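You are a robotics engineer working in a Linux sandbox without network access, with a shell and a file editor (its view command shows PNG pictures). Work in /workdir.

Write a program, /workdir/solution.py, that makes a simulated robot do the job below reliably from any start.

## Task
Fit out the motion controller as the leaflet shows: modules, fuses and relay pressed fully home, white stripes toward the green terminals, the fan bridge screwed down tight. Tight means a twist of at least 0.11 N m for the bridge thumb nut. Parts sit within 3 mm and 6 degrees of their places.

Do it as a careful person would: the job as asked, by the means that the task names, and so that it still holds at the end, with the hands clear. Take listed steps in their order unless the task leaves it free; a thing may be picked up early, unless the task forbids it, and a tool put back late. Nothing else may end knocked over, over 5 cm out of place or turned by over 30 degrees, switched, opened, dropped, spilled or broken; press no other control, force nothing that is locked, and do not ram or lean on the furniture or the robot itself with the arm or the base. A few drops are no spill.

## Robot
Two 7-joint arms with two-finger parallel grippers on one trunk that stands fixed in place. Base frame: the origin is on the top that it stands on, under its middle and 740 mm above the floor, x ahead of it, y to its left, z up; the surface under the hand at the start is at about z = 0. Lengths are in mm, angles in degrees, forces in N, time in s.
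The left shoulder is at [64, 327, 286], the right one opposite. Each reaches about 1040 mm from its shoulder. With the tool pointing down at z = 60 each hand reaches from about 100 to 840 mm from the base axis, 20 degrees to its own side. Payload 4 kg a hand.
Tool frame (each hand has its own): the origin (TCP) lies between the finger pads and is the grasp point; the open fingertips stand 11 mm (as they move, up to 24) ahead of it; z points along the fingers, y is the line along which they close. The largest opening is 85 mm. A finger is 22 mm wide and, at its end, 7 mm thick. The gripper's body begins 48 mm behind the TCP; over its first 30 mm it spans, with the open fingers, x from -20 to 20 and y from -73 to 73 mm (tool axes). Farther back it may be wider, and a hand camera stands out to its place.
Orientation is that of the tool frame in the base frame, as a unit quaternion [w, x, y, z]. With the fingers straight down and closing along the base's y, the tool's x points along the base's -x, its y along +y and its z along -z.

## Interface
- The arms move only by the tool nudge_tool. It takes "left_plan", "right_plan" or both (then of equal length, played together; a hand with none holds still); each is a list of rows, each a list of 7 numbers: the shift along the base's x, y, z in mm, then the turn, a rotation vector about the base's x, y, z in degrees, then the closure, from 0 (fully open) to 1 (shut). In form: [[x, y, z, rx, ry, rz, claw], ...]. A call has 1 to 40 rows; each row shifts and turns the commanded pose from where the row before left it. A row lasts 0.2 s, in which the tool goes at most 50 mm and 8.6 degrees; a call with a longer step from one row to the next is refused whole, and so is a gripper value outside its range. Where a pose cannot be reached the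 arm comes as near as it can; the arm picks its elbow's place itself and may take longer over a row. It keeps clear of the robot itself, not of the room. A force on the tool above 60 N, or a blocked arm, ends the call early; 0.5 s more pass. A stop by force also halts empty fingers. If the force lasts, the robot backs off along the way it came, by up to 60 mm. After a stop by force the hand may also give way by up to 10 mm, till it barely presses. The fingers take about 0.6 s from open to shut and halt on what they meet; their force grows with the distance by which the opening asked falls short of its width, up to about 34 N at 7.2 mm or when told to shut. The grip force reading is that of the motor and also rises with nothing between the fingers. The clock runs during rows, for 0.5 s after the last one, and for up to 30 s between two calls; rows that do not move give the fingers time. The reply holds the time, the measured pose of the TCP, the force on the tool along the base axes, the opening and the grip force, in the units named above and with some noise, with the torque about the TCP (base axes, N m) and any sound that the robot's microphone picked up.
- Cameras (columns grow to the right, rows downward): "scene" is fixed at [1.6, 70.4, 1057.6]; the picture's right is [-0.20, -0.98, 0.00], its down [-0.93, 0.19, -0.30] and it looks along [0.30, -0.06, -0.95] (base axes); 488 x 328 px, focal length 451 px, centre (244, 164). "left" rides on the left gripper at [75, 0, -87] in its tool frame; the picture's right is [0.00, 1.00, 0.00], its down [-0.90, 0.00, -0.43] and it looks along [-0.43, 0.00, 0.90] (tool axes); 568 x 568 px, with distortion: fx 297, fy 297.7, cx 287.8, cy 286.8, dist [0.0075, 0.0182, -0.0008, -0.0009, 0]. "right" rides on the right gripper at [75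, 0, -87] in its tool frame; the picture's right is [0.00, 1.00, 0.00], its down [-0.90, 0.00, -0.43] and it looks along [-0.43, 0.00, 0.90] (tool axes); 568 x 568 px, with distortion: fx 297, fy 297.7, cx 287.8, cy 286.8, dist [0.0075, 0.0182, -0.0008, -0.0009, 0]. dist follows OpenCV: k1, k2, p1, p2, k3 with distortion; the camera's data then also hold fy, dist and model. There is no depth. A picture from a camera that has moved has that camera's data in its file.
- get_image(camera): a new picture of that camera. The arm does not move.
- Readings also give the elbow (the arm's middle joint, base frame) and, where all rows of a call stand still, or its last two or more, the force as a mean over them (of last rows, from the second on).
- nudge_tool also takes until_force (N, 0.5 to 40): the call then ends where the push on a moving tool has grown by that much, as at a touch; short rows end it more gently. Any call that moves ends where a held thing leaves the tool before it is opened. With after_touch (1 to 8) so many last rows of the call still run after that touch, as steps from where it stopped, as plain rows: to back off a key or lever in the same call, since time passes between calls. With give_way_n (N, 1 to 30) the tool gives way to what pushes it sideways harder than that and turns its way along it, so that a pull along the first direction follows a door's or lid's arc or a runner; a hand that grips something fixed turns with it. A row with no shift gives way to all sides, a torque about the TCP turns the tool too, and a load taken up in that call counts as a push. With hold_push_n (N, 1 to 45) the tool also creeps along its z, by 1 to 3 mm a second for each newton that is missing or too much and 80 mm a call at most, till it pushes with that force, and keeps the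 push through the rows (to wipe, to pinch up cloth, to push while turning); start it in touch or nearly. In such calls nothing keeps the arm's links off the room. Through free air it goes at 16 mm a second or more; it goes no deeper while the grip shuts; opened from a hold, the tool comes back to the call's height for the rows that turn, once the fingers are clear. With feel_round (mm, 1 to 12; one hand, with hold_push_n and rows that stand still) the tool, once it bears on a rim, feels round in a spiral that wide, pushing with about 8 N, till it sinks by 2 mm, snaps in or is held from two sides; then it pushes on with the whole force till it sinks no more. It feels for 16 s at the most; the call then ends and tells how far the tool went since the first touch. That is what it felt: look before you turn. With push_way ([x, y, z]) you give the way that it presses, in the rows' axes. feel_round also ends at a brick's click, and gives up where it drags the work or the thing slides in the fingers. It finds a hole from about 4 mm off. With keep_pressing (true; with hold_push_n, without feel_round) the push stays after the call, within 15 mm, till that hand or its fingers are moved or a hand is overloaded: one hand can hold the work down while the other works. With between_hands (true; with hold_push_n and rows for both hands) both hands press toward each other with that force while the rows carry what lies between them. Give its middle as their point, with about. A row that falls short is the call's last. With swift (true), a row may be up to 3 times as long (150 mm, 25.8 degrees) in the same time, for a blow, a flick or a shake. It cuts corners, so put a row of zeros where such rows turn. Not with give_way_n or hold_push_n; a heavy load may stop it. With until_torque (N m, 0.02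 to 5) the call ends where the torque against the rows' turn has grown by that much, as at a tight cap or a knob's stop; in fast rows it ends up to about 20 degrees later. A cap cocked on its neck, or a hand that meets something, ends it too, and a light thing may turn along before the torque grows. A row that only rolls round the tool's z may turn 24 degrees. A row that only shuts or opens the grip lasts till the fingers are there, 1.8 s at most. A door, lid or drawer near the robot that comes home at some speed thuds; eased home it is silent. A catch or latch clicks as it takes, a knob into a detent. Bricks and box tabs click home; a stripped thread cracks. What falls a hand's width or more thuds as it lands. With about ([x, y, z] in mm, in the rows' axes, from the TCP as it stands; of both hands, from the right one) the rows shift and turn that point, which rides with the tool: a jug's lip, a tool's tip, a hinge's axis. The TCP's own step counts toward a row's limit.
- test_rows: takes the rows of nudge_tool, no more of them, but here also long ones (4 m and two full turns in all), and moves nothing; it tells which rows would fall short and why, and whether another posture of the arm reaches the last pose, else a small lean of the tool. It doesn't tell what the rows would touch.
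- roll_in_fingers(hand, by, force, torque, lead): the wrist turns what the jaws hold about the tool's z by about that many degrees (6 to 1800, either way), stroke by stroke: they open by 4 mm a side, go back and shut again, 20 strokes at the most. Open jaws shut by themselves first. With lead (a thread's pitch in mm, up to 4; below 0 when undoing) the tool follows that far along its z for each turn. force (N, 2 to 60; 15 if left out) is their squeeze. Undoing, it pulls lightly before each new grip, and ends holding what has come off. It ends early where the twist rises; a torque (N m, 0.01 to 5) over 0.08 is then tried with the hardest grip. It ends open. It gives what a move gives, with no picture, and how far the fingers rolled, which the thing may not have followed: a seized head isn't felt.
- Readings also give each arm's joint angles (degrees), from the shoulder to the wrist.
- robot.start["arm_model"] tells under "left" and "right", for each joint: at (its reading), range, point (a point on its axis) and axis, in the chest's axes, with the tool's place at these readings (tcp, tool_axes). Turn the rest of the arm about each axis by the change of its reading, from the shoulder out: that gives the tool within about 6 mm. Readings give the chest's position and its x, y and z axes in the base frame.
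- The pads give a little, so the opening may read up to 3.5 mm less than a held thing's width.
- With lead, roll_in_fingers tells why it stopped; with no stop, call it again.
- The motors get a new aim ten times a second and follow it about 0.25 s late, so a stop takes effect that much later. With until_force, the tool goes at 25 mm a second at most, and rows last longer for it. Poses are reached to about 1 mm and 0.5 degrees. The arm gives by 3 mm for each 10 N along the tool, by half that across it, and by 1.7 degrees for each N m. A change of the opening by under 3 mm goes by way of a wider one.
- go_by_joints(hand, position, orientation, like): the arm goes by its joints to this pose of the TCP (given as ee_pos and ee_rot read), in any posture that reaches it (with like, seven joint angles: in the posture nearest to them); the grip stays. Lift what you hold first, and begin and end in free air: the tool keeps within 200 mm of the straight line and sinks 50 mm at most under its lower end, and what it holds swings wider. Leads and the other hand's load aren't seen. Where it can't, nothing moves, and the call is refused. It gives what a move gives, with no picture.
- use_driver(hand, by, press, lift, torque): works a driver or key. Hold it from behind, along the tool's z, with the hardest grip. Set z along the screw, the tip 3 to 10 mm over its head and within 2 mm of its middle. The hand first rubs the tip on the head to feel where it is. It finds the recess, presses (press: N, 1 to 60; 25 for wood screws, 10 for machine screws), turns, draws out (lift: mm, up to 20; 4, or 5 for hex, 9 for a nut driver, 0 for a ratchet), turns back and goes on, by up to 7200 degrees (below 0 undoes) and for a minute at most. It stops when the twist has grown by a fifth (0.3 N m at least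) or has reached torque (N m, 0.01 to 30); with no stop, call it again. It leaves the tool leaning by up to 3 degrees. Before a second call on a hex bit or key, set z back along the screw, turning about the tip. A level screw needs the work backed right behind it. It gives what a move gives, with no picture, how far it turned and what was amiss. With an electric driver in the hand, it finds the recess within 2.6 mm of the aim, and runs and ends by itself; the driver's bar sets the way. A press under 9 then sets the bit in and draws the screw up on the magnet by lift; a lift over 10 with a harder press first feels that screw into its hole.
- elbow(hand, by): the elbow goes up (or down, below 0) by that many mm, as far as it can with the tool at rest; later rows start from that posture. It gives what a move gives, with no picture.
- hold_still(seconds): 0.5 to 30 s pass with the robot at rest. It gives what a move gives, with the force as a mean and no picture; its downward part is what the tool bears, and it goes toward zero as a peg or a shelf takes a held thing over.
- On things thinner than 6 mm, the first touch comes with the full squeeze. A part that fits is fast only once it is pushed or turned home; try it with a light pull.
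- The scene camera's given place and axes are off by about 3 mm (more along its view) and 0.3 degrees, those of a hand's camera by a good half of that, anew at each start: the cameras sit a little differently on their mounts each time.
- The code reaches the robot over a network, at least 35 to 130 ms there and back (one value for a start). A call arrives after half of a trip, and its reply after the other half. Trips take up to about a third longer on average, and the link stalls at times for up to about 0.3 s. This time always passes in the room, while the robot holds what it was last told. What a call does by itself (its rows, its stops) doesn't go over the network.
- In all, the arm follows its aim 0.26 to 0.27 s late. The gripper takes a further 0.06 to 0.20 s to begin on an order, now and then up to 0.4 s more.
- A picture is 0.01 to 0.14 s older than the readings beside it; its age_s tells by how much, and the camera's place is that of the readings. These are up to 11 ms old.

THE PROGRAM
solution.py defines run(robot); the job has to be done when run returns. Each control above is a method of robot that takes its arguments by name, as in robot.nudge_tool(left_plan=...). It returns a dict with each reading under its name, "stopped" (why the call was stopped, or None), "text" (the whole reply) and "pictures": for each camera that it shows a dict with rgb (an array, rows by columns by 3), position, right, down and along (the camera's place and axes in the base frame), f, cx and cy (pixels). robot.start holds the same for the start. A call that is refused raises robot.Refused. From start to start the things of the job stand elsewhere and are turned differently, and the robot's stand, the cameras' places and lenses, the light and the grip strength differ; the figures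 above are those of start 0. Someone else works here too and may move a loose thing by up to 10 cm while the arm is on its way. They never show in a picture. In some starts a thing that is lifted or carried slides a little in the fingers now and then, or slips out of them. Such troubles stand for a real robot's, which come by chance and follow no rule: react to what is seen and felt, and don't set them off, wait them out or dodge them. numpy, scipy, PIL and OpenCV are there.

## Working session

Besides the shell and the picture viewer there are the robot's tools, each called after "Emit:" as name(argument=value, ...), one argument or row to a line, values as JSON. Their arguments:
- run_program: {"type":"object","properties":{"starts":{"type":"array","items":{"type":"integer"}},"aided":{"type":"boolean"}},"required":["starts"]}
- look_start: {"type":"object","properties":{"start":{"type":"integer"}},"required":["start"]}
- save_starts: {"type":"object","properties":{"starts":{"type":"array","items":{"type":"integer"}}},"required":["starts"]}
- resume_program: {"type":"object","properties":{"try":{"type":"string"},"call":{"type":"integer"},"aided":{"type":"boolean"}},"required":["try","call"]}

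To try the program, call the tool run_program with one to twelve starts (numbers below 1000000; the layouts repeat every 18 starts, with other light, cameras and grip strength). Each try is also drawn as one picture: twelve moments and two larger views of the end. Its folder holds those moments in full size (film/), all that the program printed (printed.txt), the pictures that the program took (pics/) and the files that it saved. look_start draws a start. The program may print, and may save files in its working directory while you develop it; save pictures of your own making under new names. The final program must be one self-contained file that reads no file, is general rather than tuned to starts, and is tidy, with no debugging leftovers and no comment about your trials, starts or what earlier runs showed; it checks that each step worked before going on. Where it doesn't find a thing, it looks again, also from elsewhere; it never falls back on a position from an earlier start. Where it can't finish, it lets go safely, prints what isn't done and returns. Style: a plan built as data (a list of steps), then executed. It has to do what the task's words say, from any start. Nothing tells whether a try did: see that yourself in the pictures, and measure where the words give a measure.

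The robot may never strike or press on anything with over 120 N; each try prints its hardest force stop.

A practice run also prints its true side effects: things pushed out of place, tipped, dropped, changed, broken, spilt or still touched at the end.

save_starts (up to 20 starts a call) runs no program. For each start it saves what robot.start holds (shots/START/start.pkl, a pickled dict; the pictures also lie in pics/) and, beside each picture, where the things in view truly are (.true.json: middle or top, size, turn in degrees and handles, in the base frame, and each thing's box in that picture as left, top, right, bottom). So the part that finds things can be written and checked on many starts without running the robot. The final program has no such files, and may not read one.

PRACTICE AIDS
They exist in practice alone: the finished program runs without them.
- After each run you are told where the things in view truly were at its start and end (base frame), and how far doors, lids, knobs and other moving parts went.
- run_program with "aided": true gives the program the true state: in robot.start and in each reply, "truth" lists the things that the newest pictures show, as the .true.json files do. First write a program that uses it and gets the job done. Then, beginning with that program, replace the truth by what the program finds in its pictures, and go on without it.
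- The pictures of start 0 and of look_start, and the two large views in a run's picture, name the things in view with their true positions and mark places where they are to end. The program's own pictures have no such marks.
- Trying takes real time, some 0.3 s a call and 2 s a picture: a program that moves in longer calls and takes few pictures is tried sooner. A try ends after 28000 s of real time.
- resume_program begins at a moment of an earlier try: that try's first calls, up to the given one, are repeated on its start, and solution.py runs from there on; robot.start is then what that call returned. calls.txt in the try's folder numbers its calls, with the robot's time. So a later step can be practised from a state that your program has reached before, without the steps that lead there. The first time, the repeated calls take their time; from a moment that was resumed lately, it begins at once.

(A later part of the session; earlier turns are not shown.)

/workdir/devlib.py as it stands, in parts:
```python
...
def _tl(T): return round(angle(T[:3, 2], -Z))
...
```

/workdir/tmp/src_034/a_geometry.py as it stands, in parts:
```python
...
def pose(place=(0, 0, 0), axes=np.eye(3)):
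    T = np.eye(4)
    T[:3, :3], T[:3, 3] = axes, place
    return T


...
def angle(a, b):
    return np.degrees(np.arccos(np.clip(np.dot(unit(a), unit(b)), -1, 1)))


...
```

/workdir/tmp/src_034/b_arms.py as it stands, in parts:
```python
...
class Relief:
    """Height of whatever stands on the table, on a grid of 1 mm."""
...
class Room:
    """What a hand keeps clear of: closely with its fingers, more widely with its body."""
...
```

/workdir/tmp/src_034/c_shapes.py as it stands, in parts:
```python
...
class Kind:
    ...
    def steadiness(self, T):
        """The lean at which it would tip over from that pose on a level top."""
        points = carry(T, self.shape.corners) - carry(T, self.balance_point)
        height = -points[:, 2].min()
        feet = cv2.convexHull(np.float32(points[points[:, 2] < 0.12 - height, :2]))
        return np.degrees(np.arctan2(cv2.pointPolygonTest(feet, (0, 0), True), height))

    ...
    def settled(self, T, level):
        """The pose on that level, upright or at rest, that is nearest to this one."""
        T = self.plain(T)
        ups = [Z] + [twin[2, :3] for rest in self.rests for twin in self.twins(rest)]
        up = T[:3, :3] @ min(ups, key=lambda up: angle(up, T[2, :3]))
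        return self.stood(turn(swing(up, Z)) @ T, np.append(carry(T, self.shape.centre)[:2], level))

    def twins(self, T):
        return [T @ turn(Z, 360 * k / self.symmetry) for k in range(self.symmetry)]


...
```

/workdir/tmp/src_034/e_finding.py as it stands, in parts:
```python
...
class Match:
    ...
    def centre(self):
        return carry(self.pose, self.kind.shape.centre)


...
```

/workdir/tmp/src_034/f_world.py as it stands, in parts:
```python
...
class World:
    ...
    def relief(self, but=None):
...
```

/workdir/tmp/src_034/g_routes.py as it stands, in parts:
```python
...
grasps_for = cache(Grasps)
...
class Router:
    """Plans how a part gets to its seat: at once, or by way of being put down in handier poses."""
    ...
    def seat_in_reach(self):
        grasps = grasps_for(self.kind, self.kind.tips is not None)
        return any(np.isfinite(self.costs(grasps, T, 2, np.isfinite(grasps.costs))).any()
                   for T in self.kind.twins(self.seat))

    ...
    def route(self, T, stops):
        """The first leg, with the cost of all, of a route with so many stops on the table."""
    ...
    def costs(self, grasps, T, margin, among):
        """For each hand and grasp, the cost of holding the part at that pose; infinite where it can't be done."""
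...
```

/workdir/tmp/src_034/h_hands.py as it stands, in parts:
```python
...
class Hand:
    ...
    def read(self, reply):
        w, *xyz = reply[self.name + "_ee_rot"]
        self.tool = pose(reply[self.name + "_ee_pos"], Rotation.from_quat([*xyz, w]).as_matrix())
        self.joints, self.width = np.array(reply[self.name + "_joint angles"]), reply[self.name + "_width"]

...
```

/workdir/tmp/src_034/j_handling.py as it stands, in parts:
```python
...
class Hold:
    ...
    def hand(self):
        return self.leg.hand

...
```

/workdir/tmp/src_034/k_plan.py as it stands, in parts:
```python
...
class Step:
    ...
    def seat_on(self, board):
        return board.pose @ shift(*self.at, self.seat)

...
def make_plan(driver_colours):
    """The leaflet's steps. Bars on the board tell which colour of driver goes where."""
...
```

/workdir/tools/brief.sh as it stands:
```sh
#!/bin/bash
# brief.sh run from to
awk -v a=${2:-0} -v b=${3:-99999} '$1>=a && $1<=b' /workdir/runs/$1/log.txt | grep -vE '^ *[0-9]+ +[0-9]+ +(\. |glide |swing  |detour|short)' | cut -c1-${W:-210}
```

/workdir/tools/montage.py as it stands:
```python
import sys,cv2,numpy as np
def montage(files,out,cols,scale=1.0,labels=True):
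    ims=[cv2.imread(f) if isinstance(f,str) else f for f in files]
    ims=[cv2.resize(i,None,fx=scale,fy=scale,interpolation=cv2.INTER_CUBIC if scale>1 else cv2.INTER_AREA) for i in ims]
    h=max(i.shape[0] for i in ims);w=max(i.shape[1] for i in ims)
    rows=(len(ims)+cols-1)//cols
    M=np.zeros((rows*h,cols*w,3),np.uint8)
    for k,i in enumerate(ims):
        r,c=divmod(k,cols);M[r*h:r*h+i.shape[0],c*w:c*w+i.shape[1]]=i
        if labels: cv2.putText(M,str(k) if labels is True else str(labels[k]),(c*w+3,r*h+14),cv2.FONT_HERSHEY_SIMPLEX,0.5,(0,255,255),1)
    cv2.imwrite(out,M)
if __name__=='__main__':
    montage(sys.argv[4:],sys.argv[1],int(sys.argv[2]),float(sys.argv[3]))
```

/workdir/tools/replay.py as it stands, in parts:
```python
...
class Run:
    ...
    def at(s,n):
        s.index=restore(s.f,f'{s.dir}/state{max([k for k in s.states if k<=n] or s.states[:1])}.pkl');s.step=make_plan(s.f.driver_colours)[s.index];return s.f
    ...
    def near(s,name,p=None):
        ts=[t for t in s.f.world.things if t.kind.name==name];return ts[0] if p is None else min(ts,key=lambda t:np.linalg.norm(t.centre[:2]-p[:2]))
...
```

```bash
cd /workdir; sed -n 253,420p runs/034_start86/calls.txt | awk '{printf "%s:%s ", $1, substr($4,1,5)}'; echo; ls runs/034_start86/pics | sed -n 1,274p | grep png | tr '\n' ' '
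```

```text
253:get_i 254:test_ 255:nudge 256:go_by 257:get_i 258:test_ 259:nudge 260:go_by 261:get_i 262:test_ 263:nudge 264:go_by 265:get_i 266:test_ 267:nudge 268:go_by 269:get_i 270:nudge 271:nudge 272:nudge 273:nudge 274:nudge 275:hold_ 276:nudge 277:test_ 278:nudge 279:nudge 280:get_i 281:nudge 282:nudge 283:nudge 284:nudge 285:nudge 286:nudge 287:get_i 288:test_ 289:nudge 290:go_by 291:get_i 292:test_ 293:nudge 294:go_by 295:get_i 296:test_ 297:nudge 298:go_by 299:get_i 300:test_ 301:nudge 302:go_by 303:get_i 304:nudge 305:nudge 306:nudge 307:nudge 308:nudge 309:hold_ 310:nudge 311:test_ 312:nudge 313:nudge 314:nudge 315:nudge 316:nudge 317:nudge 318:test_ 319:nudge 320:go_by 321:get_i 322:test_ 323:nudge 324:go_by 325:get_i 326:test_ 327:nudge 328:go_by 329:get_i 330:test_ 331:nudge 332:go_by 333:get_i 334:nudge 335:nudge 336:nudge 337:nudge 338:nudge 339:hold_ 340:nudge 341:test_ 342:nudge 343:nudge 344:nudge 345:nudge 346:nudge 347:test_ 348:nudge 349:go_by 350:test_ 351:nudge 352:go_by 353:get_i 354:test_ 355:nudge 356:go_by 357:get_i 358:test_ 359:nudge 360:go_by 361:get_i 362:go_by 363:get_i 364:nudge 365:nudge 366:nudge 367:nudge 368:nudge 369:hold_ 370:nudge 371:test_ 372:nudge 373:nudge 374:nudge 375:nudge 376:nudge 377:nudge 378:test_ 379:nudge 380:go_by 381:get_i 382:test_ 383:nudge 384:go_by 385:get_i 386:test_ 387:nudge 388:nudge 389:go_by 390:get_i 391:test_ 392:nudge 393:go_by 394:get_i 395:nudge 396:nudge 397:nudge 398:nudge 399:nudge 400:hold_ 401:nudge 402:test_ 403:nudge 404:nudge 405:nudge 406:nudge 407:nudge 408:nudge 409:test_ 410:nudge 411:go_by 412:get_i 413:test_ 414:nudge 415:go_by 416:get_i 417:test_ 418:nudge 419:go_by 420:get_i 
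000_left.png 000_right.png 000_scene.png 008_left.png 012_left.png 017_left.png 022_left.png 026_left.png 032_left.png 041_right.png 045_right.png 048_right.png 052_right.png 057_right.png 062_right.png 068_right.png 073_right.png 077_right.png 083_right.png 092_left.png 096_left.png 101_left.png 106_left.png 111_left.png 115_left.png 120_left.png 124_left.png 137_left.png 144_left.png 149_left.png 153_left.png 158_left.png 162_left.png 166_left.png 171_left.png 175_left.png 179_left.png 184_left.png 188_left.png 200_left.png 208_left.png 212_left.png 216_left.png 222_left.png 231_right.png 243_right.png 250_right.png 254_right.png 258_right.png 263_right.png 267_right.png 279_right.png 286_right.png 291_right.png 295_right.png 299_right.png 303_right.png 315_right.png 322_right.png 327_right.png 331_right.png 335_right.png 340_right.png 359_right.png 363_right.png 367_right.png 372_right.png 393_left.png 397_left.png 401_left.png 404_left.png 422_left.png 426_left.png 432_left.png 437_left.png 455_left.png 459_left.png 464_left.png 473_right.png 491_right.png 495_right.png 499_right.png 504_right.png 524_left.png 528_left.png 533_left.png 537_left.png 556_left.png 560_left.png 564_left.png 569_left.png 587_left.png 591_left.png 595_left.png 600_left.png 618_left.png 622_left.png 626_left.png 635_right.png 653_right.png 657_right.png 661_right.png 669_left.png 687_left.png 691_left.png 695_left.png 703_right.png 721_right.png 725_right.png 729_right.png 734_right.png 754_left.png 758_left.png 762_left.png 767_left.png 785_left.png 789_left.png 793_left.png 800_right.png 818_right.png 822_right.png 826_right.png 830_right.png 834_right.png 838_right.png 842_right.png 846_right.png 850_right.png 856_left.png 874_left.png 878_left.png 882_left.png 886_left.png 905_left.png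 909_left.png 913_left.png 918_right.png 
```

```bash
cd /workdir; cat > tmp/mont.py <<'E'
import sys, cv2, numpy as np, glob, os
run, out, cols = sys.argv[1], sys.argv[2], int(sys.argv[3])
ims=[]
for n in sys.argv[4:]:
    f=glob.glob(f'runs/{run}/pics/{n}_*.png')[0]
    im=cv2.imread(f); im=cv2.resize(im,(400,400),interpolation=cv2.INTER_AREA)
    cv2.putText(im,os.path.basename(f),(5,20),0,0.6,(0,255,255),2); ims.append(im)
while len(ims)%cols: ims.append(ims[0]*0)
cv2.imwrite(out,np.vstack([np.hstack(ims[i:i+cols]) for i in range(0,len(ims),cols)]))
E
python3 tmp/mont.py 034_start86 tmp/m.png 4 327 331 335 340 359 363 367 372 393 397 401 404 422 426 432 437
```

```text
(no output)
```

View /workdir/tmp/m.png

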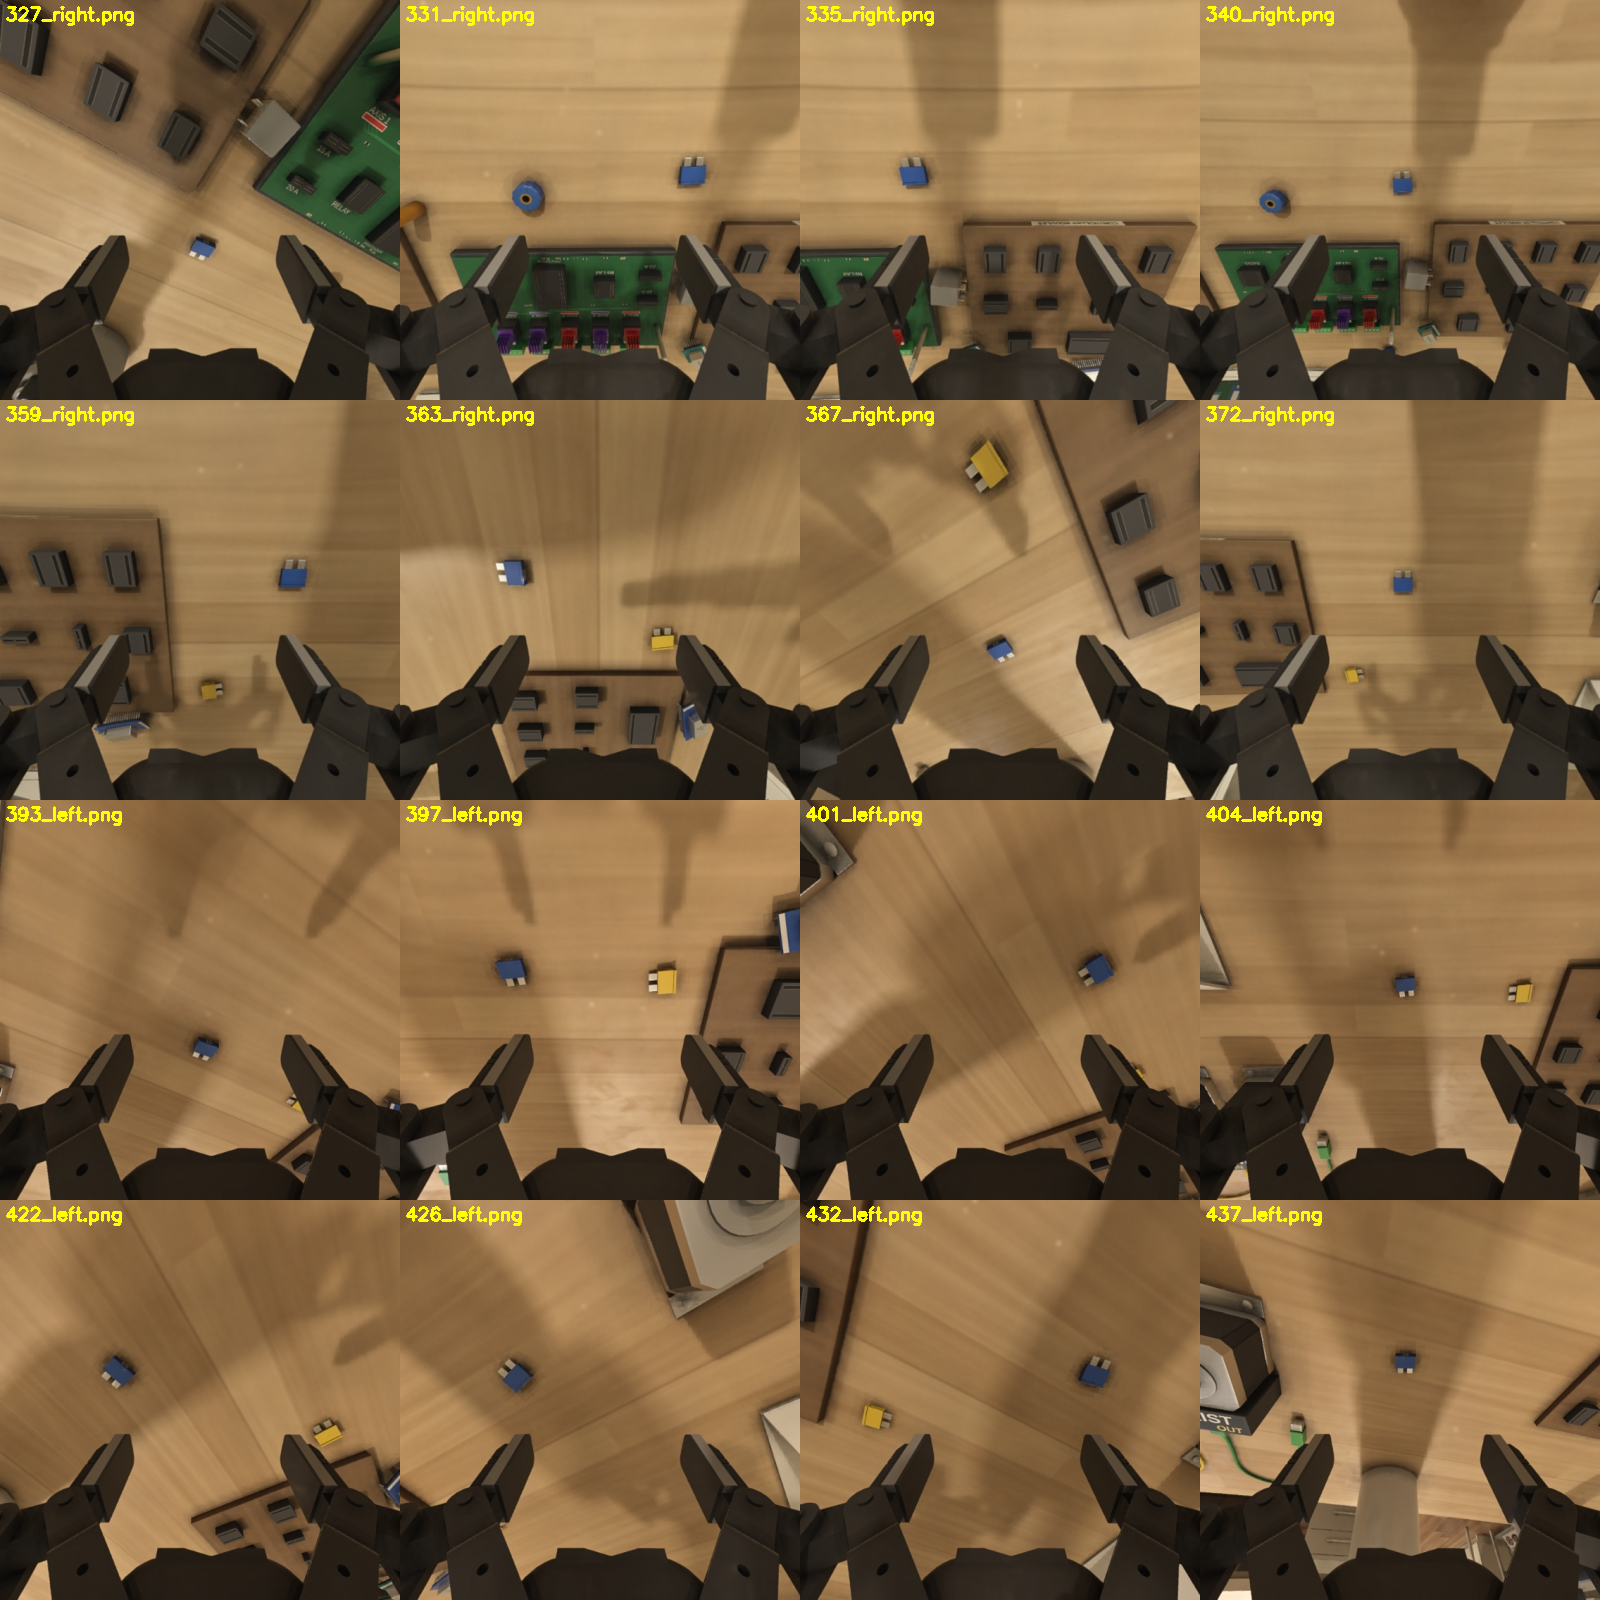

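```bash
cd /workdir; echo "7, [0,1,2,3,4,5], 0" > tmp/dev.txt; cat tools/dev.sh; tools/dev.sh; cat src/b_arms.py | sed -n 1,120p
```

```text
#!/bin/bash
cd /workdir; bash tools/build.sh; cat lib.py tools/hooks.py > solution.py; cp solution.py devlib.py


# ---------------------------------------------------------------- arms and what they must keep clear of

FULL_OPENING = 85.0
NO_LOAD = np.zeros((1, 3))
BEYOND = 150


def tip_reach(opening):
    """How far the fingertips stand ahead of the TCP."""
    return float(np.interp(opening, (0, 10, 20, 30, 40, 60, 85), (24.2, 24.3, 24.0, 23.4, 22.4, 18.8, 11.0)))


def finger_boxes(opening):
    """Pads, finger backs and knuckles in the tool frame, as (low corner, high corner)."""
    tip, half = tip_reach(opening), opening / 2
    boxes = []
    for width, thick, back, front in ((11, 7.5, 18, 0), (11, 14, 38, 18), (18, 32, 62, 38)):
        boxes.append(((-width, half, tip - back), (width, half + thick, tip - front)))
        boxes.append(((-width, -half - thick, tip - back), (width, -half, tip - front)))
    return boxes


BODY_BOXES = (((-20, -73, -78), (20, 73, -40)), ((-42, -60, -140), (42, 60, -78)), ((40, -25, -125), (100, 25, -78)))
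BODY_POINTS = np.vstack([*[box_points(*box, 12) for box in BODY_BOXES],
                         box_points((-48, -48, -360), (48, 48, -140), 24)])


@cache
def finger_points(opening):
    return np.vstack([box_points(*box, 4 if k < 4 else 6) for k, box in enumerate(finger_boxes(opening))])


class Relief:
    """Height of whatever stands on the table, on a grid of 1 mm."""

    CORNER, SIZE = np.array([-150, -850]), (1000, 1700)

    def __init__(self, heights=None):
        self.heights = np.zeros(self.SIZE, np.float32) if heights is None else heights

    def add(self, shape, T, below=np.inf):
        """Raises the outline of each of the shape's solids, or of those that end below a height, to its top."""
        for _, outline, *levels in (solid for solid in shape.solids if solid[3] < below):
            points = carry(T, [(*corner, level) for corner in outline for level in levels])
            hull = cv2.convexHull(np.round(points[:, 1::-1] - self.CORNER[::-1]).astype(np.int32))
            col, row, cols, rows = np.maximum(cv2.boundingRect(hull), 0)
            patch = self.heights[row:row + rows, col:col + cols]
            if patch.size:
                mask = cv2.fillConvexPoly(np.zeros(patch.shape, np.uint8), np.int32(hull - (col, row)), 1)
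                np.maximum(patch, mask * np.float32(points[:, 2].max()), out=patch)

    def grown(self, margin):
        grow = cv2.dilate if margin > 0 else cv2.erode
        return Relief(grow(self.heights, np.ones((2 * abs(margin) + 1,) * 2, np.uint8)))

    def under(self, points):
        cells = np.clip(np.rint(points[..., :2] - self.CORNER).astype(int), 0, np.subtract(self.SIZE, 1))
        return self.heights[cells[..., 0], cells[..., 1]]

    def clearance(self, points):
        return np.min(points[..., 2] - self.under(points), -1)


class Room:
    """What a hand keeps clear of: closely with its fingers, more widely with its body."""

    def __init__(self, relief, margin=2):
        self.tight, self.wide = relief.grown(margin), relief.grown(4 * margin)

    def cost(self, T, opening):
        """Grows as the hand comes near to things; infinite where it does not fit."""
        body = self.wide.clearance(carry(T, BODY_POINTS))
        fits = body > 4 and self.tight.clearance(carry(T, finger_points(round(opening)))) > 0
        return 120 / body if fits else np.inf

    def headrooms(self, T, load=NO_LOAD, floor=0):
        """How high points on the hand, open or shut, and on its load are over what is under them, or the floor."""
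        points = carry(T, np.vstack([BODY_POINTS, finger_points(0)[::3], finger_points(85)[::3], load]))
        return points[:, 2] - np.maximum(self.wide.under(points), floor)

    def headroom(self, T, load=NO_LOAD, floor=0):
        return self.headrooms(T, load, floor).min()

    def lifts(self, path, load):
        """How far each pose of a path must be raised to pass over what is known and over any unseen part."""
        lacks = np.array([15 - self.headroom(T, load, 35) for T in path])
        apart = np.abs(np.arange(len(path))[:, None] - np.arange(len(path)))
        return np.maximum((lacks - 7 * np.maximum(apart - 2, 0)).max(1), 0)


class Arm:
    """Kinematics of one arm, taken as a ball shoulder, an elbow and a ball wrist."""

    SWIVELS, AXES = np.radians(np.arange(-60, 61, 10))[:, None], np.array([Z, Y, Z, Y, Z, Y, Z])

    def __init__(self, model, chest):
        self.limits = np.array(model["range"])
        points, axes = np.array(model["point"]) + chest, unit(np.array(model["axis"]))
        T, upright_points, upright_axes = np.eye(4), [], []
        for point, axis, reading in zip(points, axes, model["at"]):
            upright_points.append(carry(T, point))
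            upright_axes.append(T[:3, :3] @ axis)
            T = T @ turned_about(np.eye(4), point, -reading * axis)
        tool = T @ pose(np.array(model["tcp"]) + chest, np.array(model["tool_axes"]).T)
        self.signs = np.sign(np.sum(upright_axes, 1))
        self.shoulder = np.append(upright_points[0][:2], upright_points[1][2])
        self.upper, self.fore, self.hand = np.diff([upright_points[k][2] for k in (1, 3, 5)] + [tool[2, 3]])
        self.flange = np.round(tool[:3, :3])

    def links(self, joints):
        """For rows of joint angles: the links' axes and far ends. Link 2 ends at the elbow, link 3 at the wrist."""
        rotvecs = (joints * self.signs)[..., None] * self.AXES
        turns = Rotation.from_rotvec(rotvecs.reshape(-1, 3), degrees=True).as_matrix()
        axes = np.stack(list(itertools.accumulate(turns.reshape(-1, 7, 3, 3).swapaxes(0, 1), np.matmul)), 1)
        lengths = np.array([0, 0, self.upper, self.fore, 0, 0, self.hand])
        return axes, self.shoulder + np.cumsum(axes[..., 2] * lengths[:, None], 1)

    def tools(self, joints):
```

Emit:
run_program(
  starts=[86],
  aided=true,
)

```text
start 86: the program ran to its end; ended at 528 s after 350 calls; force stops 0; side effects: none; picture: runs/035_start86/film.png
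truly, at the start (base frame, mm): motion controller middle [338.0, -150.0, 29.0], turned -90.0 degrees; brass spacer middle [229.0, -270.0, 15.0], turned -109.0 degrees; brass spacer middle [472.0, -512.0, 15.0], turned -53.0 degrees; fan bridge middle [242.0, -459.0, 13.0], turned 139.0 degrees; red driver module middle [249.0, 102.0, 19.0], turned -167.0 degrees; purple driver module middle [248.0, 222.0, 11.0], turned -115.0 degrees; red driver module middle [178.0, 160.0, 11.0], turned -93.0 degrees; purple driver module middle [350.0, 44.0, 19.0], turned 25.0 degrees; purple driver module middle [469.0, -185.0, 11.0], turned -38.0 degrees; blue fuse middle [196.0, -45.0, 3.0], turned -87.0 degrees; yellow fuse middle [406.0, 230.0, 3.0], turned 6.0 degrees; relay middle [309.0, -26.0, 12.0], turned -7.0 degrees; processor module middle [449.0, 136.0, 13.0], turned 13.0 degrees; radio module middle [407.0, -9.0, 18.0], turned 27.0 degrees; bridge thumb nut middle [214.0, -173.0, 8.0], turned -44.0 degrees; bridge thumb nut middle [475.0, -66.0, 8.0], turned -85.0 degrees
truly, at the end (base frame, mm): motion controller middle [338.0, -150.0, 29.0], turned -90.0 degrees; brass spacer middle [229.0, -270.0, 15.0], turned -109.0 degrees; red driver module middle [366.0, -86.0, 25.0], turned -90.0 degrees; purple driver module middle [248.0, 222.0, 11.0], turned -115.0 degrees; red driver module middle [377.0, -197.0, 28.0], turned 106.0 degrees; purple driver module middle [350.0, 44.0, 19.0], turned 25.0 degrees; purple driver module middle [366.0, -118.0, 25.0], turned -90.0 degrees; blue fuse middle [196.0, -45.0, 3.0], turned -87.0 degrees; relay middle [309.0, -26.0, 12.0], turned -7.0 degrees; bridge thumb nut middle [214.0, -173.0, 8.0], turned -44.0 degrees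; bridge thumb nut middle [475.0, -66.0, 8.0], turned -85.0 degrees; controller leaflet middle [619.0, -160.0, 133.0], turned -95.0 degrees; fan parts board middle [348.0, -375.0, 10.0], turned -90.0 degrees; module board middle [338.0, 90.0, 8.0], turned -90.0 degrees
Fitted red driver (axis 1 socket)
Fitted purple driver (axis 2 socket)
red driver (axis 3 socket): it slipped out of the fingers
red driver (axis 3 socket): it slipped out of the fingers
red driver (axis 3 socket): it slipped out of the fingers
dev time limit
```

```bash
cd /workdir; W=170 tools/brief.sh 035_start86 | tail -70; cat tools/replay.py; ls runs/035_start86/*.pkl
```

```text
  53     73 locate fan bridge q1.8 a0.83 [ 242.5 -459.    15.2] T14 yaw139 | err [ 0.5 -0.   2.2] true T14 yaw139.0 1s
  88    144 locate fan bridge q1.8 a0.87 [ 241.9 -458.8   12.1] T14 yaw139 | err [-0.1  0.2 -0.9] true T14 yaw139.0 1s
  88    144 survey 37s ['red', 'purple', 'red', 'purple', 'purple'] [('controller', [338.0, -150.0]), ('module tray', [340.0, 90.0]), ('fan bridge', [242.0, -459.0]), ('f
  88    144 ===== red driver (axis 1 socket) 200 MB real 113 cpu 38
 100    181 locate red driver q2.1 a0.86 [248.7 101.9  19.1] T0 yaw-168 | err [-0.3 -0.1  0.1] true T0 yaw-167.0 2s
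 100    181 leg left last c20+3 tilts 0,0 w8-15 o20.9 grasp [-0.   0.  36.2] 0s
 104    186 seen red driver [ 0.3 -0.1 -0.  -0.  -0.  -0.4] q2.4 a0.00
 115    204 in hand [-0.1 -0.1 -0.1 -0.   0.   0. ] [365.6 -86.4  42.4] T0 yaw-90 | err [-0.4 -0.4  0.4] true T0 yaw-91.0
 115    204 board [ 0.  -0.2  0. ] a0.87
 117    207 lowered [-0.2  0.4  0.4]
 118    208 release [ 0.6  0.5 -0.6]
 122    213 board [ 0.   0.2 -0.1] a0.93
 122    213 seen red driver [ 0.2  0.1  0.4 -0.5  0.7 -0.8] q1.5 a0.00
 122    213 ===== purple driver (axis 2 socket) 200 MB real 156 cpu 41
 134    228 locate purple driver q2.2 a0.83 [ 468.9 -184.9   11.1] T0 yaw-38 | err [-0.1  0.1  0.1] true T0 yaw-38.0 1s
 134    228 leg left last c16+1 tilts 0,0 w8-15 o20.1 grasp [-0.  -0.  36.2] 0s
 138    233 seen purple driver [-0.2 -0.  -0.   0.  -0.   0.2] q2.4 a0.00
 149    249 in hand [-0.5 -0.1 -0.3  0.1  0.3 -0. ] [ 366.7 -117.1   43.8] T0 yaw-90 | err [ 0.7 -0.1 -0.2] true T1 yaw-90.0
 149    249 board [-0.1 -0.2  0. ] a0.79
 151    254 lowered [-0.3  0.2 -0. ]
 152    256 release [-0.   0.6 -0.8]
 156    261 board [ 0.1 -0.1  0.1] a0.87
 156    261 seen purple driver [-0.   0.   0.3 -0.4  0.1  0.6] q2.3 a0.00
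 156    261 ===== red driver (axis 3 socket) 200 MB real 203 cpu 46
 168    278 locate red driver q1.8 a0.83 [178.2 160.   11.1] T0 yaw-93 | err [ 0.2 -0.   0.1] true T0 yaw-93.0 1s
 168    278 leg right last c31+8 tilts 0,0 w8-15 o20.1 grasp [-0.  -0.  36.2] 0s
 175    292 seen red driver [-0.3  0.2 -0.   0.  -0.   0.8] q2.4 a0.00
 184    308 FAIL in glide : it slipped out of the fingers
 184    308 release [-0.8  0.2 39.6]
 186    311 FAIL in advance : it slipped out of the fingers
 186    311 ===== red driver (axis 3 socket) 200 MB real 243 cpu 48
 199    325 locate red driver q-0.6 a0.25 NONE near [ 366.6 -149.5   31.1] T0 yaw-90 | err [18.6 18.5  8.1] true T119 yaw77.0 3s
 223    354 locate red driver q1.5 a0.87 [ 348.4 -167.7   22.7] T120 yaw77 | err [ 0.4  0.3 -0.3] true T119 yaw77.0 2s
 223    354 leg right to [ 410.  -594.     8.8] c105+3 tilts 0,23 w16-23 o28.6 grasp [-19.7   0.   -0.4] 2s
 227    362 seen red driver [-0.1 -0.4  0.   0.   0.   0.3] q1.4 a0.00
 238    382 release [-0.1  0.3  0.8]
 240    385 ===== red driver (axis 3 socket) 225 MB real 321 cpu 59
 253    397 locate red driver q1.9 a0.78 [ 396.  -594.2    7.4] T97 yaw-3 | err [-0.  -0.2 -0.6] true T98 yaw-2.0 1s
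 253    397 leg right to [ 400.1 -592.     1.4] c75+7 tilts 37,48 w16-23 o28.6 grasp [-20.8   0.   19.6] 1s
 257    405 seen red driver [-0.   0.5 -0.  -0.  -0.   0.1] q1.9 a0.00
 268    425 release [ 0.2 -0.6 -0.1]
 270    428 ===== red driver (axis 3 socket) 225 MB real 361 cpu 62
 283    440 locate red driver q2.2 a0.86 [ 402.1 -587.6   11. ] T0 yaw-121 | err [ 0.1 -0.6  0. ] true T0 yaw-122.0 1s
 283    440 leg right last c10+1 tilts 0,0 w8-15 o20.1 grasp [-0.  -0.  36.2] 0s
 287    446 seen red driver [ 0.1 -0.1 -0.  -0.  -0.   0.6] q2.1 a0.00
 296    462 FAIL in glide : it slipped out of the fingers
 296    462 release [144.1   9.7  49.9]
 298    464 FAIL in advance : it slipped out of the fingers
 298    464 ===== red driver (axis 3 socket) 225 MB real 389 cpu 64
 311    477 locate red driver q-2.3 a0.12 NONE near [ 376.2 -294.1   19.1] T0 yaw-100 | err [-12.8 154.9   0.1] true T0 yaw-111.0 2s
 335    503 locate red driver q2.2 a0.85 [ 388.8 -449.5   19.1] T0 yaw-111 | err [-0.2 -0.5  0.1] true T0 yaw-111.0 2s
 335    503 leg right last c16+1 tilts 0,0 w8-15 o20.9 grasp [-0.   0.  36.2] 0s
 339    509 seen red driver [-0.1 -0.  -0.   0.   0.  -0.2] q2.1 a0.00
 348    525 FAIL in glide : it slipped out of the fingers
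 348    525 release [-1.7 -0.1 41.2]
 350    528 FAIL in advance : it slipped out of the fingers
 350    528 ===== red driver (axis 3 socket) 225 MB real 455 cpu 72
import sys,glob,pickle,os;sys.path.insert(0,'/workdir/tools');sys.path.insert(0,'/workdir')
import devlib
from devlib import *
from devlib import _N
from montage import montage
import data
from data import bright
devlib.D.f=open(os.devnull,'w')
class R: pass
class Run:
    def __init__(s,name):
        s.dir=f'/workdir/runs/{name}';s.looks={}
        with open(s.dir+'/looks.pkl','rb') as f:
            while True:
                try: l=pickle.load(f);s.looks[l['n']]=l
                except EOFError: break
        s.states=sorted(int(os.path.basename(p)[5:-4]) for p in glob.glob(s.dir+'/state*.pkl'))
        r=R();r.start=pickle.load(open(s.dir+'/start.pkl','rb'));s.f=Fitter(r);s.hands={h.name:h for h in s.f.hands}
        pics=sorted(glob.glob(s.dir+'/pics/*.png'),key=lambda p:int(os.path.basename(p).split('_')[0]));pics=[p for p in pics if not os.path.basename(p).startswith('000')]
        s.pics=dict(zip(sorted(s.looks),pics))
    def at(s,n):
        s.index=restore(s.f,f'{s.dir}/state{max([k for k in s.states if k<=n] or s.states[:1])}.pkl');s.step=make_plan(s.f.driver_colours)[s.index];return s.f
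    def view(s,n):
        l=s.looks[n];rgb=cv2.imread(s.pics[n])[...,::-1].copy();devlib.D.truth=l['truth']
        v=View(s.hands[l['hand']].camera,rgb,l['tool']).behind([(hand_shape(l['width']),l['tool'])]);v.n=n;return v
    def views(s,a,b): return [s.view(n) for n in sorted(s.looks) if a<=n<=b]
    def near(s,name,p=None):
        ts=[t for t in s.f.world.things if t.kind.name==name];return ts[0] if p is None else min(ts,key=lambda t:np.linalg.norm(t.centre[:2]-p[:2]))
def crop(v,c,half=30,size=220):
    p=v.project(np.array(c,float));k=half*v.camera.focal[0]/max(carry(inv(v.eye),c)[2],30)
    M=np.array([[size/2/k,0,size/2-p[0]*size/2/k],[0,size/2/k,size/2-p[1]*size/2/k]])
    return bright(cv2.warpAffine(v.rgb,M,(size,size),flags=cv2.INTER_CUBIC)*v.camera.gain*255,230),M
def outline(v,shape,T,c=None,half=30,size=220,im=None,col=(0,255,0)):
    c=carry(T,shape.centre) if c is None else c;im0,M=crop(v,c,half,size);im=im0 if im is None else im
    for _,o,b,t in shape.solids[-8:]:
        px=v.project(carry(T,[(*q,z) for q in o for z in(b,t)]))@M[:,:2].T+M[:,2];cv2.polylines(im,[cv2.convexHull(np.int32(px))],True,col,1)
    return im
runs/035_start86/looks.pkl
runs/035_start86/start.pkl
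runs/035_start86/state122.pkl
runs/035_start86/state156.pkl
runs/035_start86/state186.pkl
runs/035_start86/state240.pkl
runs/035_start86/state270.pkl
runs/035_start86/state298.pkl
runs/035_start86/state350.pkl
runs/035_start86/state88.pkl
```

```bash
cd /workdir; cat > tmp/t86.py <<'E'
exec(open('tools/replay.py').read())
r=Run('035_start86'); f=r.at(88); w=f.world
for t in w.things: print(t.kind.name, t.centre.round(1), round(angle(t.pose[:3,2],Z)))
plan=make_plan(f.driver_colours)
used=set()
for st in plan[:5]:
    t=[t for t in w.loose if t.kind.name==st.part][0]; t.pose=st.seat_on(w.board); t.fitted=True
st=plan[5]; t=r.near('blue fuse')
ro=Router(w,f.hands,t,st.seat_on(w.board))
for m in (2,1):
    ro.room,ro.play=Room(ro.relief,m),2*m
    print(m, ro.seat_in_reach())
print(st.seat_on(w.board)[:3,3])
h=ro.relief.heights
c=(st.seat_on(w.board)[:2,3]-Relief.CORNER).astype(int)
im=h[c[0]-200:c[0]+200,c[1]-250:c[1]+250]
im=cv2.applyColorMap(np.clip(im*3,0,255).astype(np.uint8),cv2.COLORMAP_TURBO); cv2.circle(im,(250,200),2,(255,255,255),-1)
cv2.imwrite('tmp/m.png',cv2.resize(im[::-1,::-1],None,fx=2,fy=2,interpolation=0))
E
OMP_NUM_THREADS=1 python3 tmp/t86.py; grep -n "class Table" -A75 src/e_finding.py
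```

```text
controller [ 337.9 -150.    10.8] 0
module tray [339.6  89.9   8.3] 0
fan bridge [ 241.9 -458.8   12.1] 14
fan tray [ 354.9 -374.5   10. ] 0
processor [447.9 136.3  14. ] 23
relay [310.3 -25.7  14.4] 90
purple driver [350.2  42.9  16.4] 11
thumb nut [473.8 -66.6   9.1] 9
purple driver [247.7 221.4  13.3] 9
purple driver [ 468.4 -184.1   13.1] 11
blue fuse [196.5 -44.8   3.5] 85
red driver [178.2 159.5  12.7] 7
spacer [ 229.5 -269.6   15.3] 2
spacer [ 472.2 -512.7   15. ] 0
red driver [249.7 102.9  17.1] 41
thumb nut [ 214.9 -172.9    8.4] 5
radio [408.   -8.7  18.2] 17
yellow fuse [406.  229.2   4.2] 96
2 True
1 True
[323.84 -72.04  13.99]
107:class Table:
108-    """What the views tell of the table: where it is bare, where parts may lie, and how high other things stand."""
109-
110-    def __init__(self, views):
111-        seen, bare, wood = np.zeros((3, *GRID.shape[:2]), bool)
112-        for view in views:
113-            sees = view.sees(GRID, 2)
114-            cols, rows = np.rint(view.project(GRID[sees])).astype(int).T
115-            tone = tones(smooth(view.crop(view.whole), 1.5)[rows, cols])
116-            like = {paint: likeness(tone, paint) for paint in ("wood", "shadow", "white", "grey")}
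117-            seen |= sees
118-            bare[sees] |= like["wood"] + like["shadow"] > 1 + like["white"] + like["grey"]
119-            wood[sees] |= like["wood"] > 2 * like["shadow"] + 10
120-        outline = cv2.convexHull(np.argwhere(morph(wood, cv2.MORPH_OPEN, 40))[:, ::-1].astype(np.int32))
121-        self.top = (cv2.fillConvexPoly(np.zeros(seen.shape, np.uint8), outline, 1) > 0) & seen
122-        self.covered, self.seen = ~morph(bare, cv2.MORPH_OPEN, 15), seen
123-
124-    def explain(self, shape, T):
125-        self.covered &= ~footprint(shape, T, 8)
126-
127-    @property
128-    def bulky(self):
129-        return morph(self.covered, cv2.MORPH_OPEN, 66)
130-
131-    def heights(self):
132-        """Bulky things are taken for leaflets that slope up away from the robot, the others to be a hand high."""
133-        heights, bulky = np.zeros(GRID.shape[:2], np.float32), self.bulky
134-        for row in range(1, len(heights)):
135-            heights[row] = np.clip(heights[row - 1] + 1.8 * GRID_STEP, 12, 280) * bulky[row]
136-        others = morph(self.covered & ~morph(bulky, cv2.MORPH_DILATE, 12) & self.seen, cv2.MORPH_OPEN, 22)
137-        return np.maximum(heights, 100 * morph(others, cv2.MORPH_DILATE, 40))
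138-
139-
140-def peaks(field, kind, count):
141-    """The places on the table where a thing of that size would cover most of the field."""
142-    sigma = min(kind.shape.radius / 3.5, 30) / GRID_STEP
143-    field = smooth(np.ascontiguousarray(field), sigma)
144-    if not kind.flat:
145-        field = field - 0.8 * smooth(field, 3 * sigma)
146-    tops = np.argwhere((field == cv2.dilate(field, np.ones((2 * int(2 * sigma) + 1,) * 2, np.uint8))) & (field > 0.08))
147-    return [GRID[tuple(top)] for top in sorted(tops, key=lambda top: -field[tuple(top)])[:count]]
148-
149-
150-@dataclass(eq=False)
151-class Match:
152-    """A pose of a kind, with the mean evidence of its colours and the area (mm² per view) over which they are seen."""
153-
154-    kind: Kind
155-    pose: np.ndarray
156-    quality: float
157-    area: float
158-
159-    @property
160-    def score(self):
161-        return self.quality * self.area
162-
163-    @property
164-    def centre(self):
165-        return carry(self.pose, self.kind.shape.centre)
166-
167-
168-def evidence_round(views, kind, place, known, limit=4):
169-    """The evidence round a place in the views that show it best."""
170-    reach = kind.shape.radius * 1.25 + 14
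171-    ball = place + reach * sphere(40) * (1, 1, min(1, 35 / reach))
172-    worth = {view: np.mean(view.sees(place + 0.6 * (ball - place))) / np.linalg.norm(view.eye[:3, 3] - place)
173-             for view in views}
174-    best = sorted(views, key=worth.get, reverse=True)[:limit]
175-    best = [view for view in best if worth[view] > 0.4 * worth[best[0]]]
176-    near = [(shape, T) for shape, T in known
177-            if np.linalg.norm(carry(T, shape.centre) - place) < shape.radius + reach + 40]
178-    windows = [(view, view.window(ball, 3) or (view.whole if kind.flat else None)) for view in best]
179-    return [Evidence(view, window, np.unique(kind.shape.paints), near, 1 if reach < 60 else 2)
180-            for view, window in windows if window]
181-
182-
```

View /workdir/tmp/m.png

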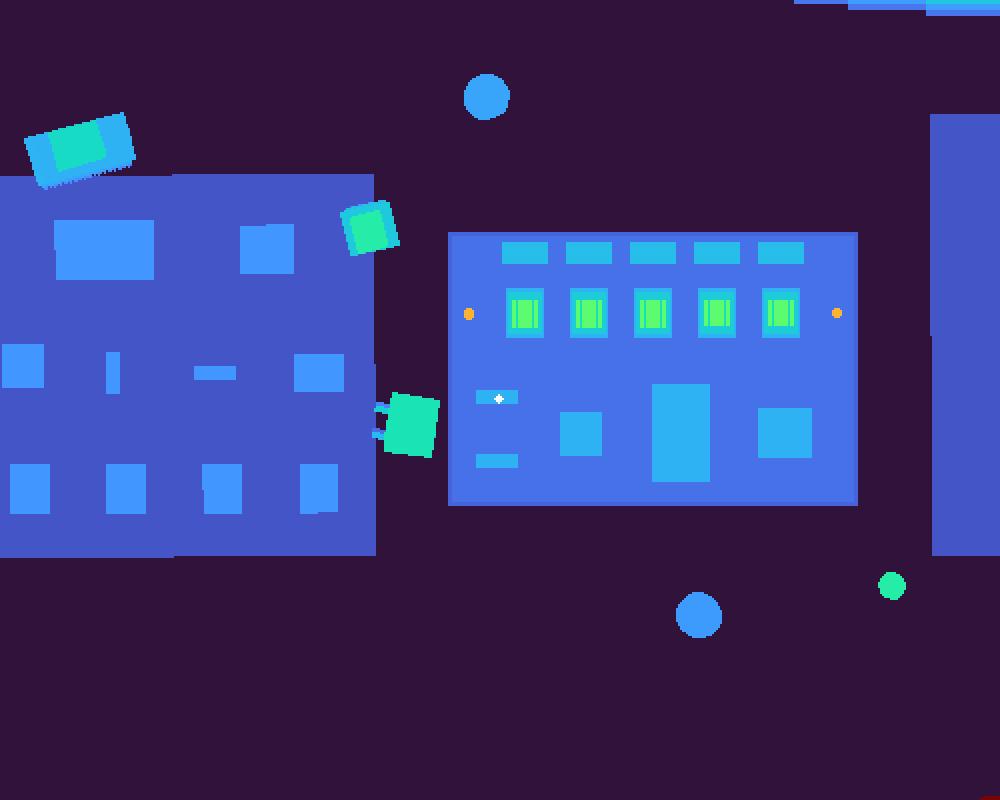

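```bash
cd /workdir; cat >> tmp/t86.py <<'E'
def show(g): return None if g is None else (g.hand.name, g.last, g.routed, round(g.cost), devlib._tl(g.start@g.grasp), devlib._tl(g.target@g.grasp), (g.target@g.grasp)[:3,2].round(2), g.grasp[:3,3].round(1), g.opening)
print([ (round(angle(x[:3,2],Z)), round(t.kind.steadiness(x),1)) for x in t.kind.rests])
t.pose=t.kind.settled(t.pose,0)
for m in (2,1):
    ro.room,ro.play=Room(ro.relief,m),2*m
    for s in (0,1,2): print(m,s,show(ro.route(t.pose,s)))
    G=grasps_for(t.kind,False)
    picks=np.array([ro.costs(G,T,0.4,np.ones(len(G.costs),bool)) for T in t.kind.twins(t.pose)]).min(0)
    print('pick fams',sorted(set(G.families[np.isfinite(picks).any(0)])))
    for T in t.kind.twins(ro.seat):
        c=ro.costs(G,T,2,np.ones(len(G.costs),bool))
        print('seat fams',sorted(set(G.families[np.isfinite(c).any(0)])))
        both=np.isfinite(c+picks)
        print(' both',both.sum(1),sorted(set(G.families[both.any(0)])))
E
OMP_NUM_THREADS=1 python3 tmp/t86.py | tail -19 | sed 's/np.int64//g'; grep -n "fuse" src/c_shapes.py
```

```text
1 True
[323.84 -72.04  13.99]
[(87, np.float64(59.2)), (89, np.float64(15.8)), (180, np.float64(22.3))]
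2 0 None
2 1 ('left', False, True, 104, 17, 17, array([-0.26,  0.15, -0.96]), array([ -0. , -24.3,  15.8]), np.float64(27.1))
2 2 ('left', False, True, 130, 17, 17, array([-0.26,  0.15, -0.96]), array([ -0. , -24.3,  15.8]), np.float64(27.1))
pick fams [(9), (11), (12), (13), (14), (15), (16), (17), (18), (19), (54), (55), (56), (57), (58), (59), (60), (61), (62), (64)]
seat fams [(0), (1), (2), (3), (4), (5), (66), (67), (68), (69), (70), (71), (72), (73), (74), (75), (76), (77), (78), (79), (80), (81), (82), (84), (133), (135), (136), (137), (138), (139), (140), (141), (142), (143)]
 both [0 0] []
seat fams [(0), (1), (2), (3), (4), (5), (6), (7), (68), (69), (70), (71), (72), (73), (74), (75), (76), (77), (78), (79), (80), (81), (82), (84), (133), (135), (136), (137), (138), (139), (140), (141), (142), (143)]
 both [0 0] []
1 0 None
1 1 ('left', False, True, 86, 17, 17, array([-0.26, -0.15, -0.96]), array([ -0. , -24.3,  15.8]), np.float64(23.1))
1 2 ('left', False, True, 113, 17, 17, array([-0.3 ,  0.  , -0.96]), array([ -0. , -24.3,  15.8]), np.float64(23.1))
pick fams [(9), (10), (11), (12), (13), (14), (15), (16), (17), (18), (19), (20), (21), (52), (53), (54), (55), (56), (57), (58), (59), (60), (61), (62), (63), (64)]
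seat fams [(0), (1), (2), (3), (4), (5), (6), (7), (66), (67), (68), (69), (70), (71), (72), (73), (74), (75), (76), (77), (78), (79), (80), (81), (82), (84), (133), (135), (136), (137), (138), (139), (140), (141), (142), (143)]
 both [0 0] []
seat fams [(0), (1), (2), (3), (4), (5), (6), (7), (66), (67), (68), (69), (70), (71), (72), (73), (74), (75), (76), (77), (78), (79), (80), (81), (82), (84), (133), (135), (136), (137), (138), (139), (140), (141), (142), (143)]
 both [0 0] []
100:def fuse_shape(paint):
252:    Kind("yellow fuse", fuse_shape("yellow"), "yellow", 2),
253:    Kind("blue fuse", fuse_shape("blue"), "blue", 2),
```

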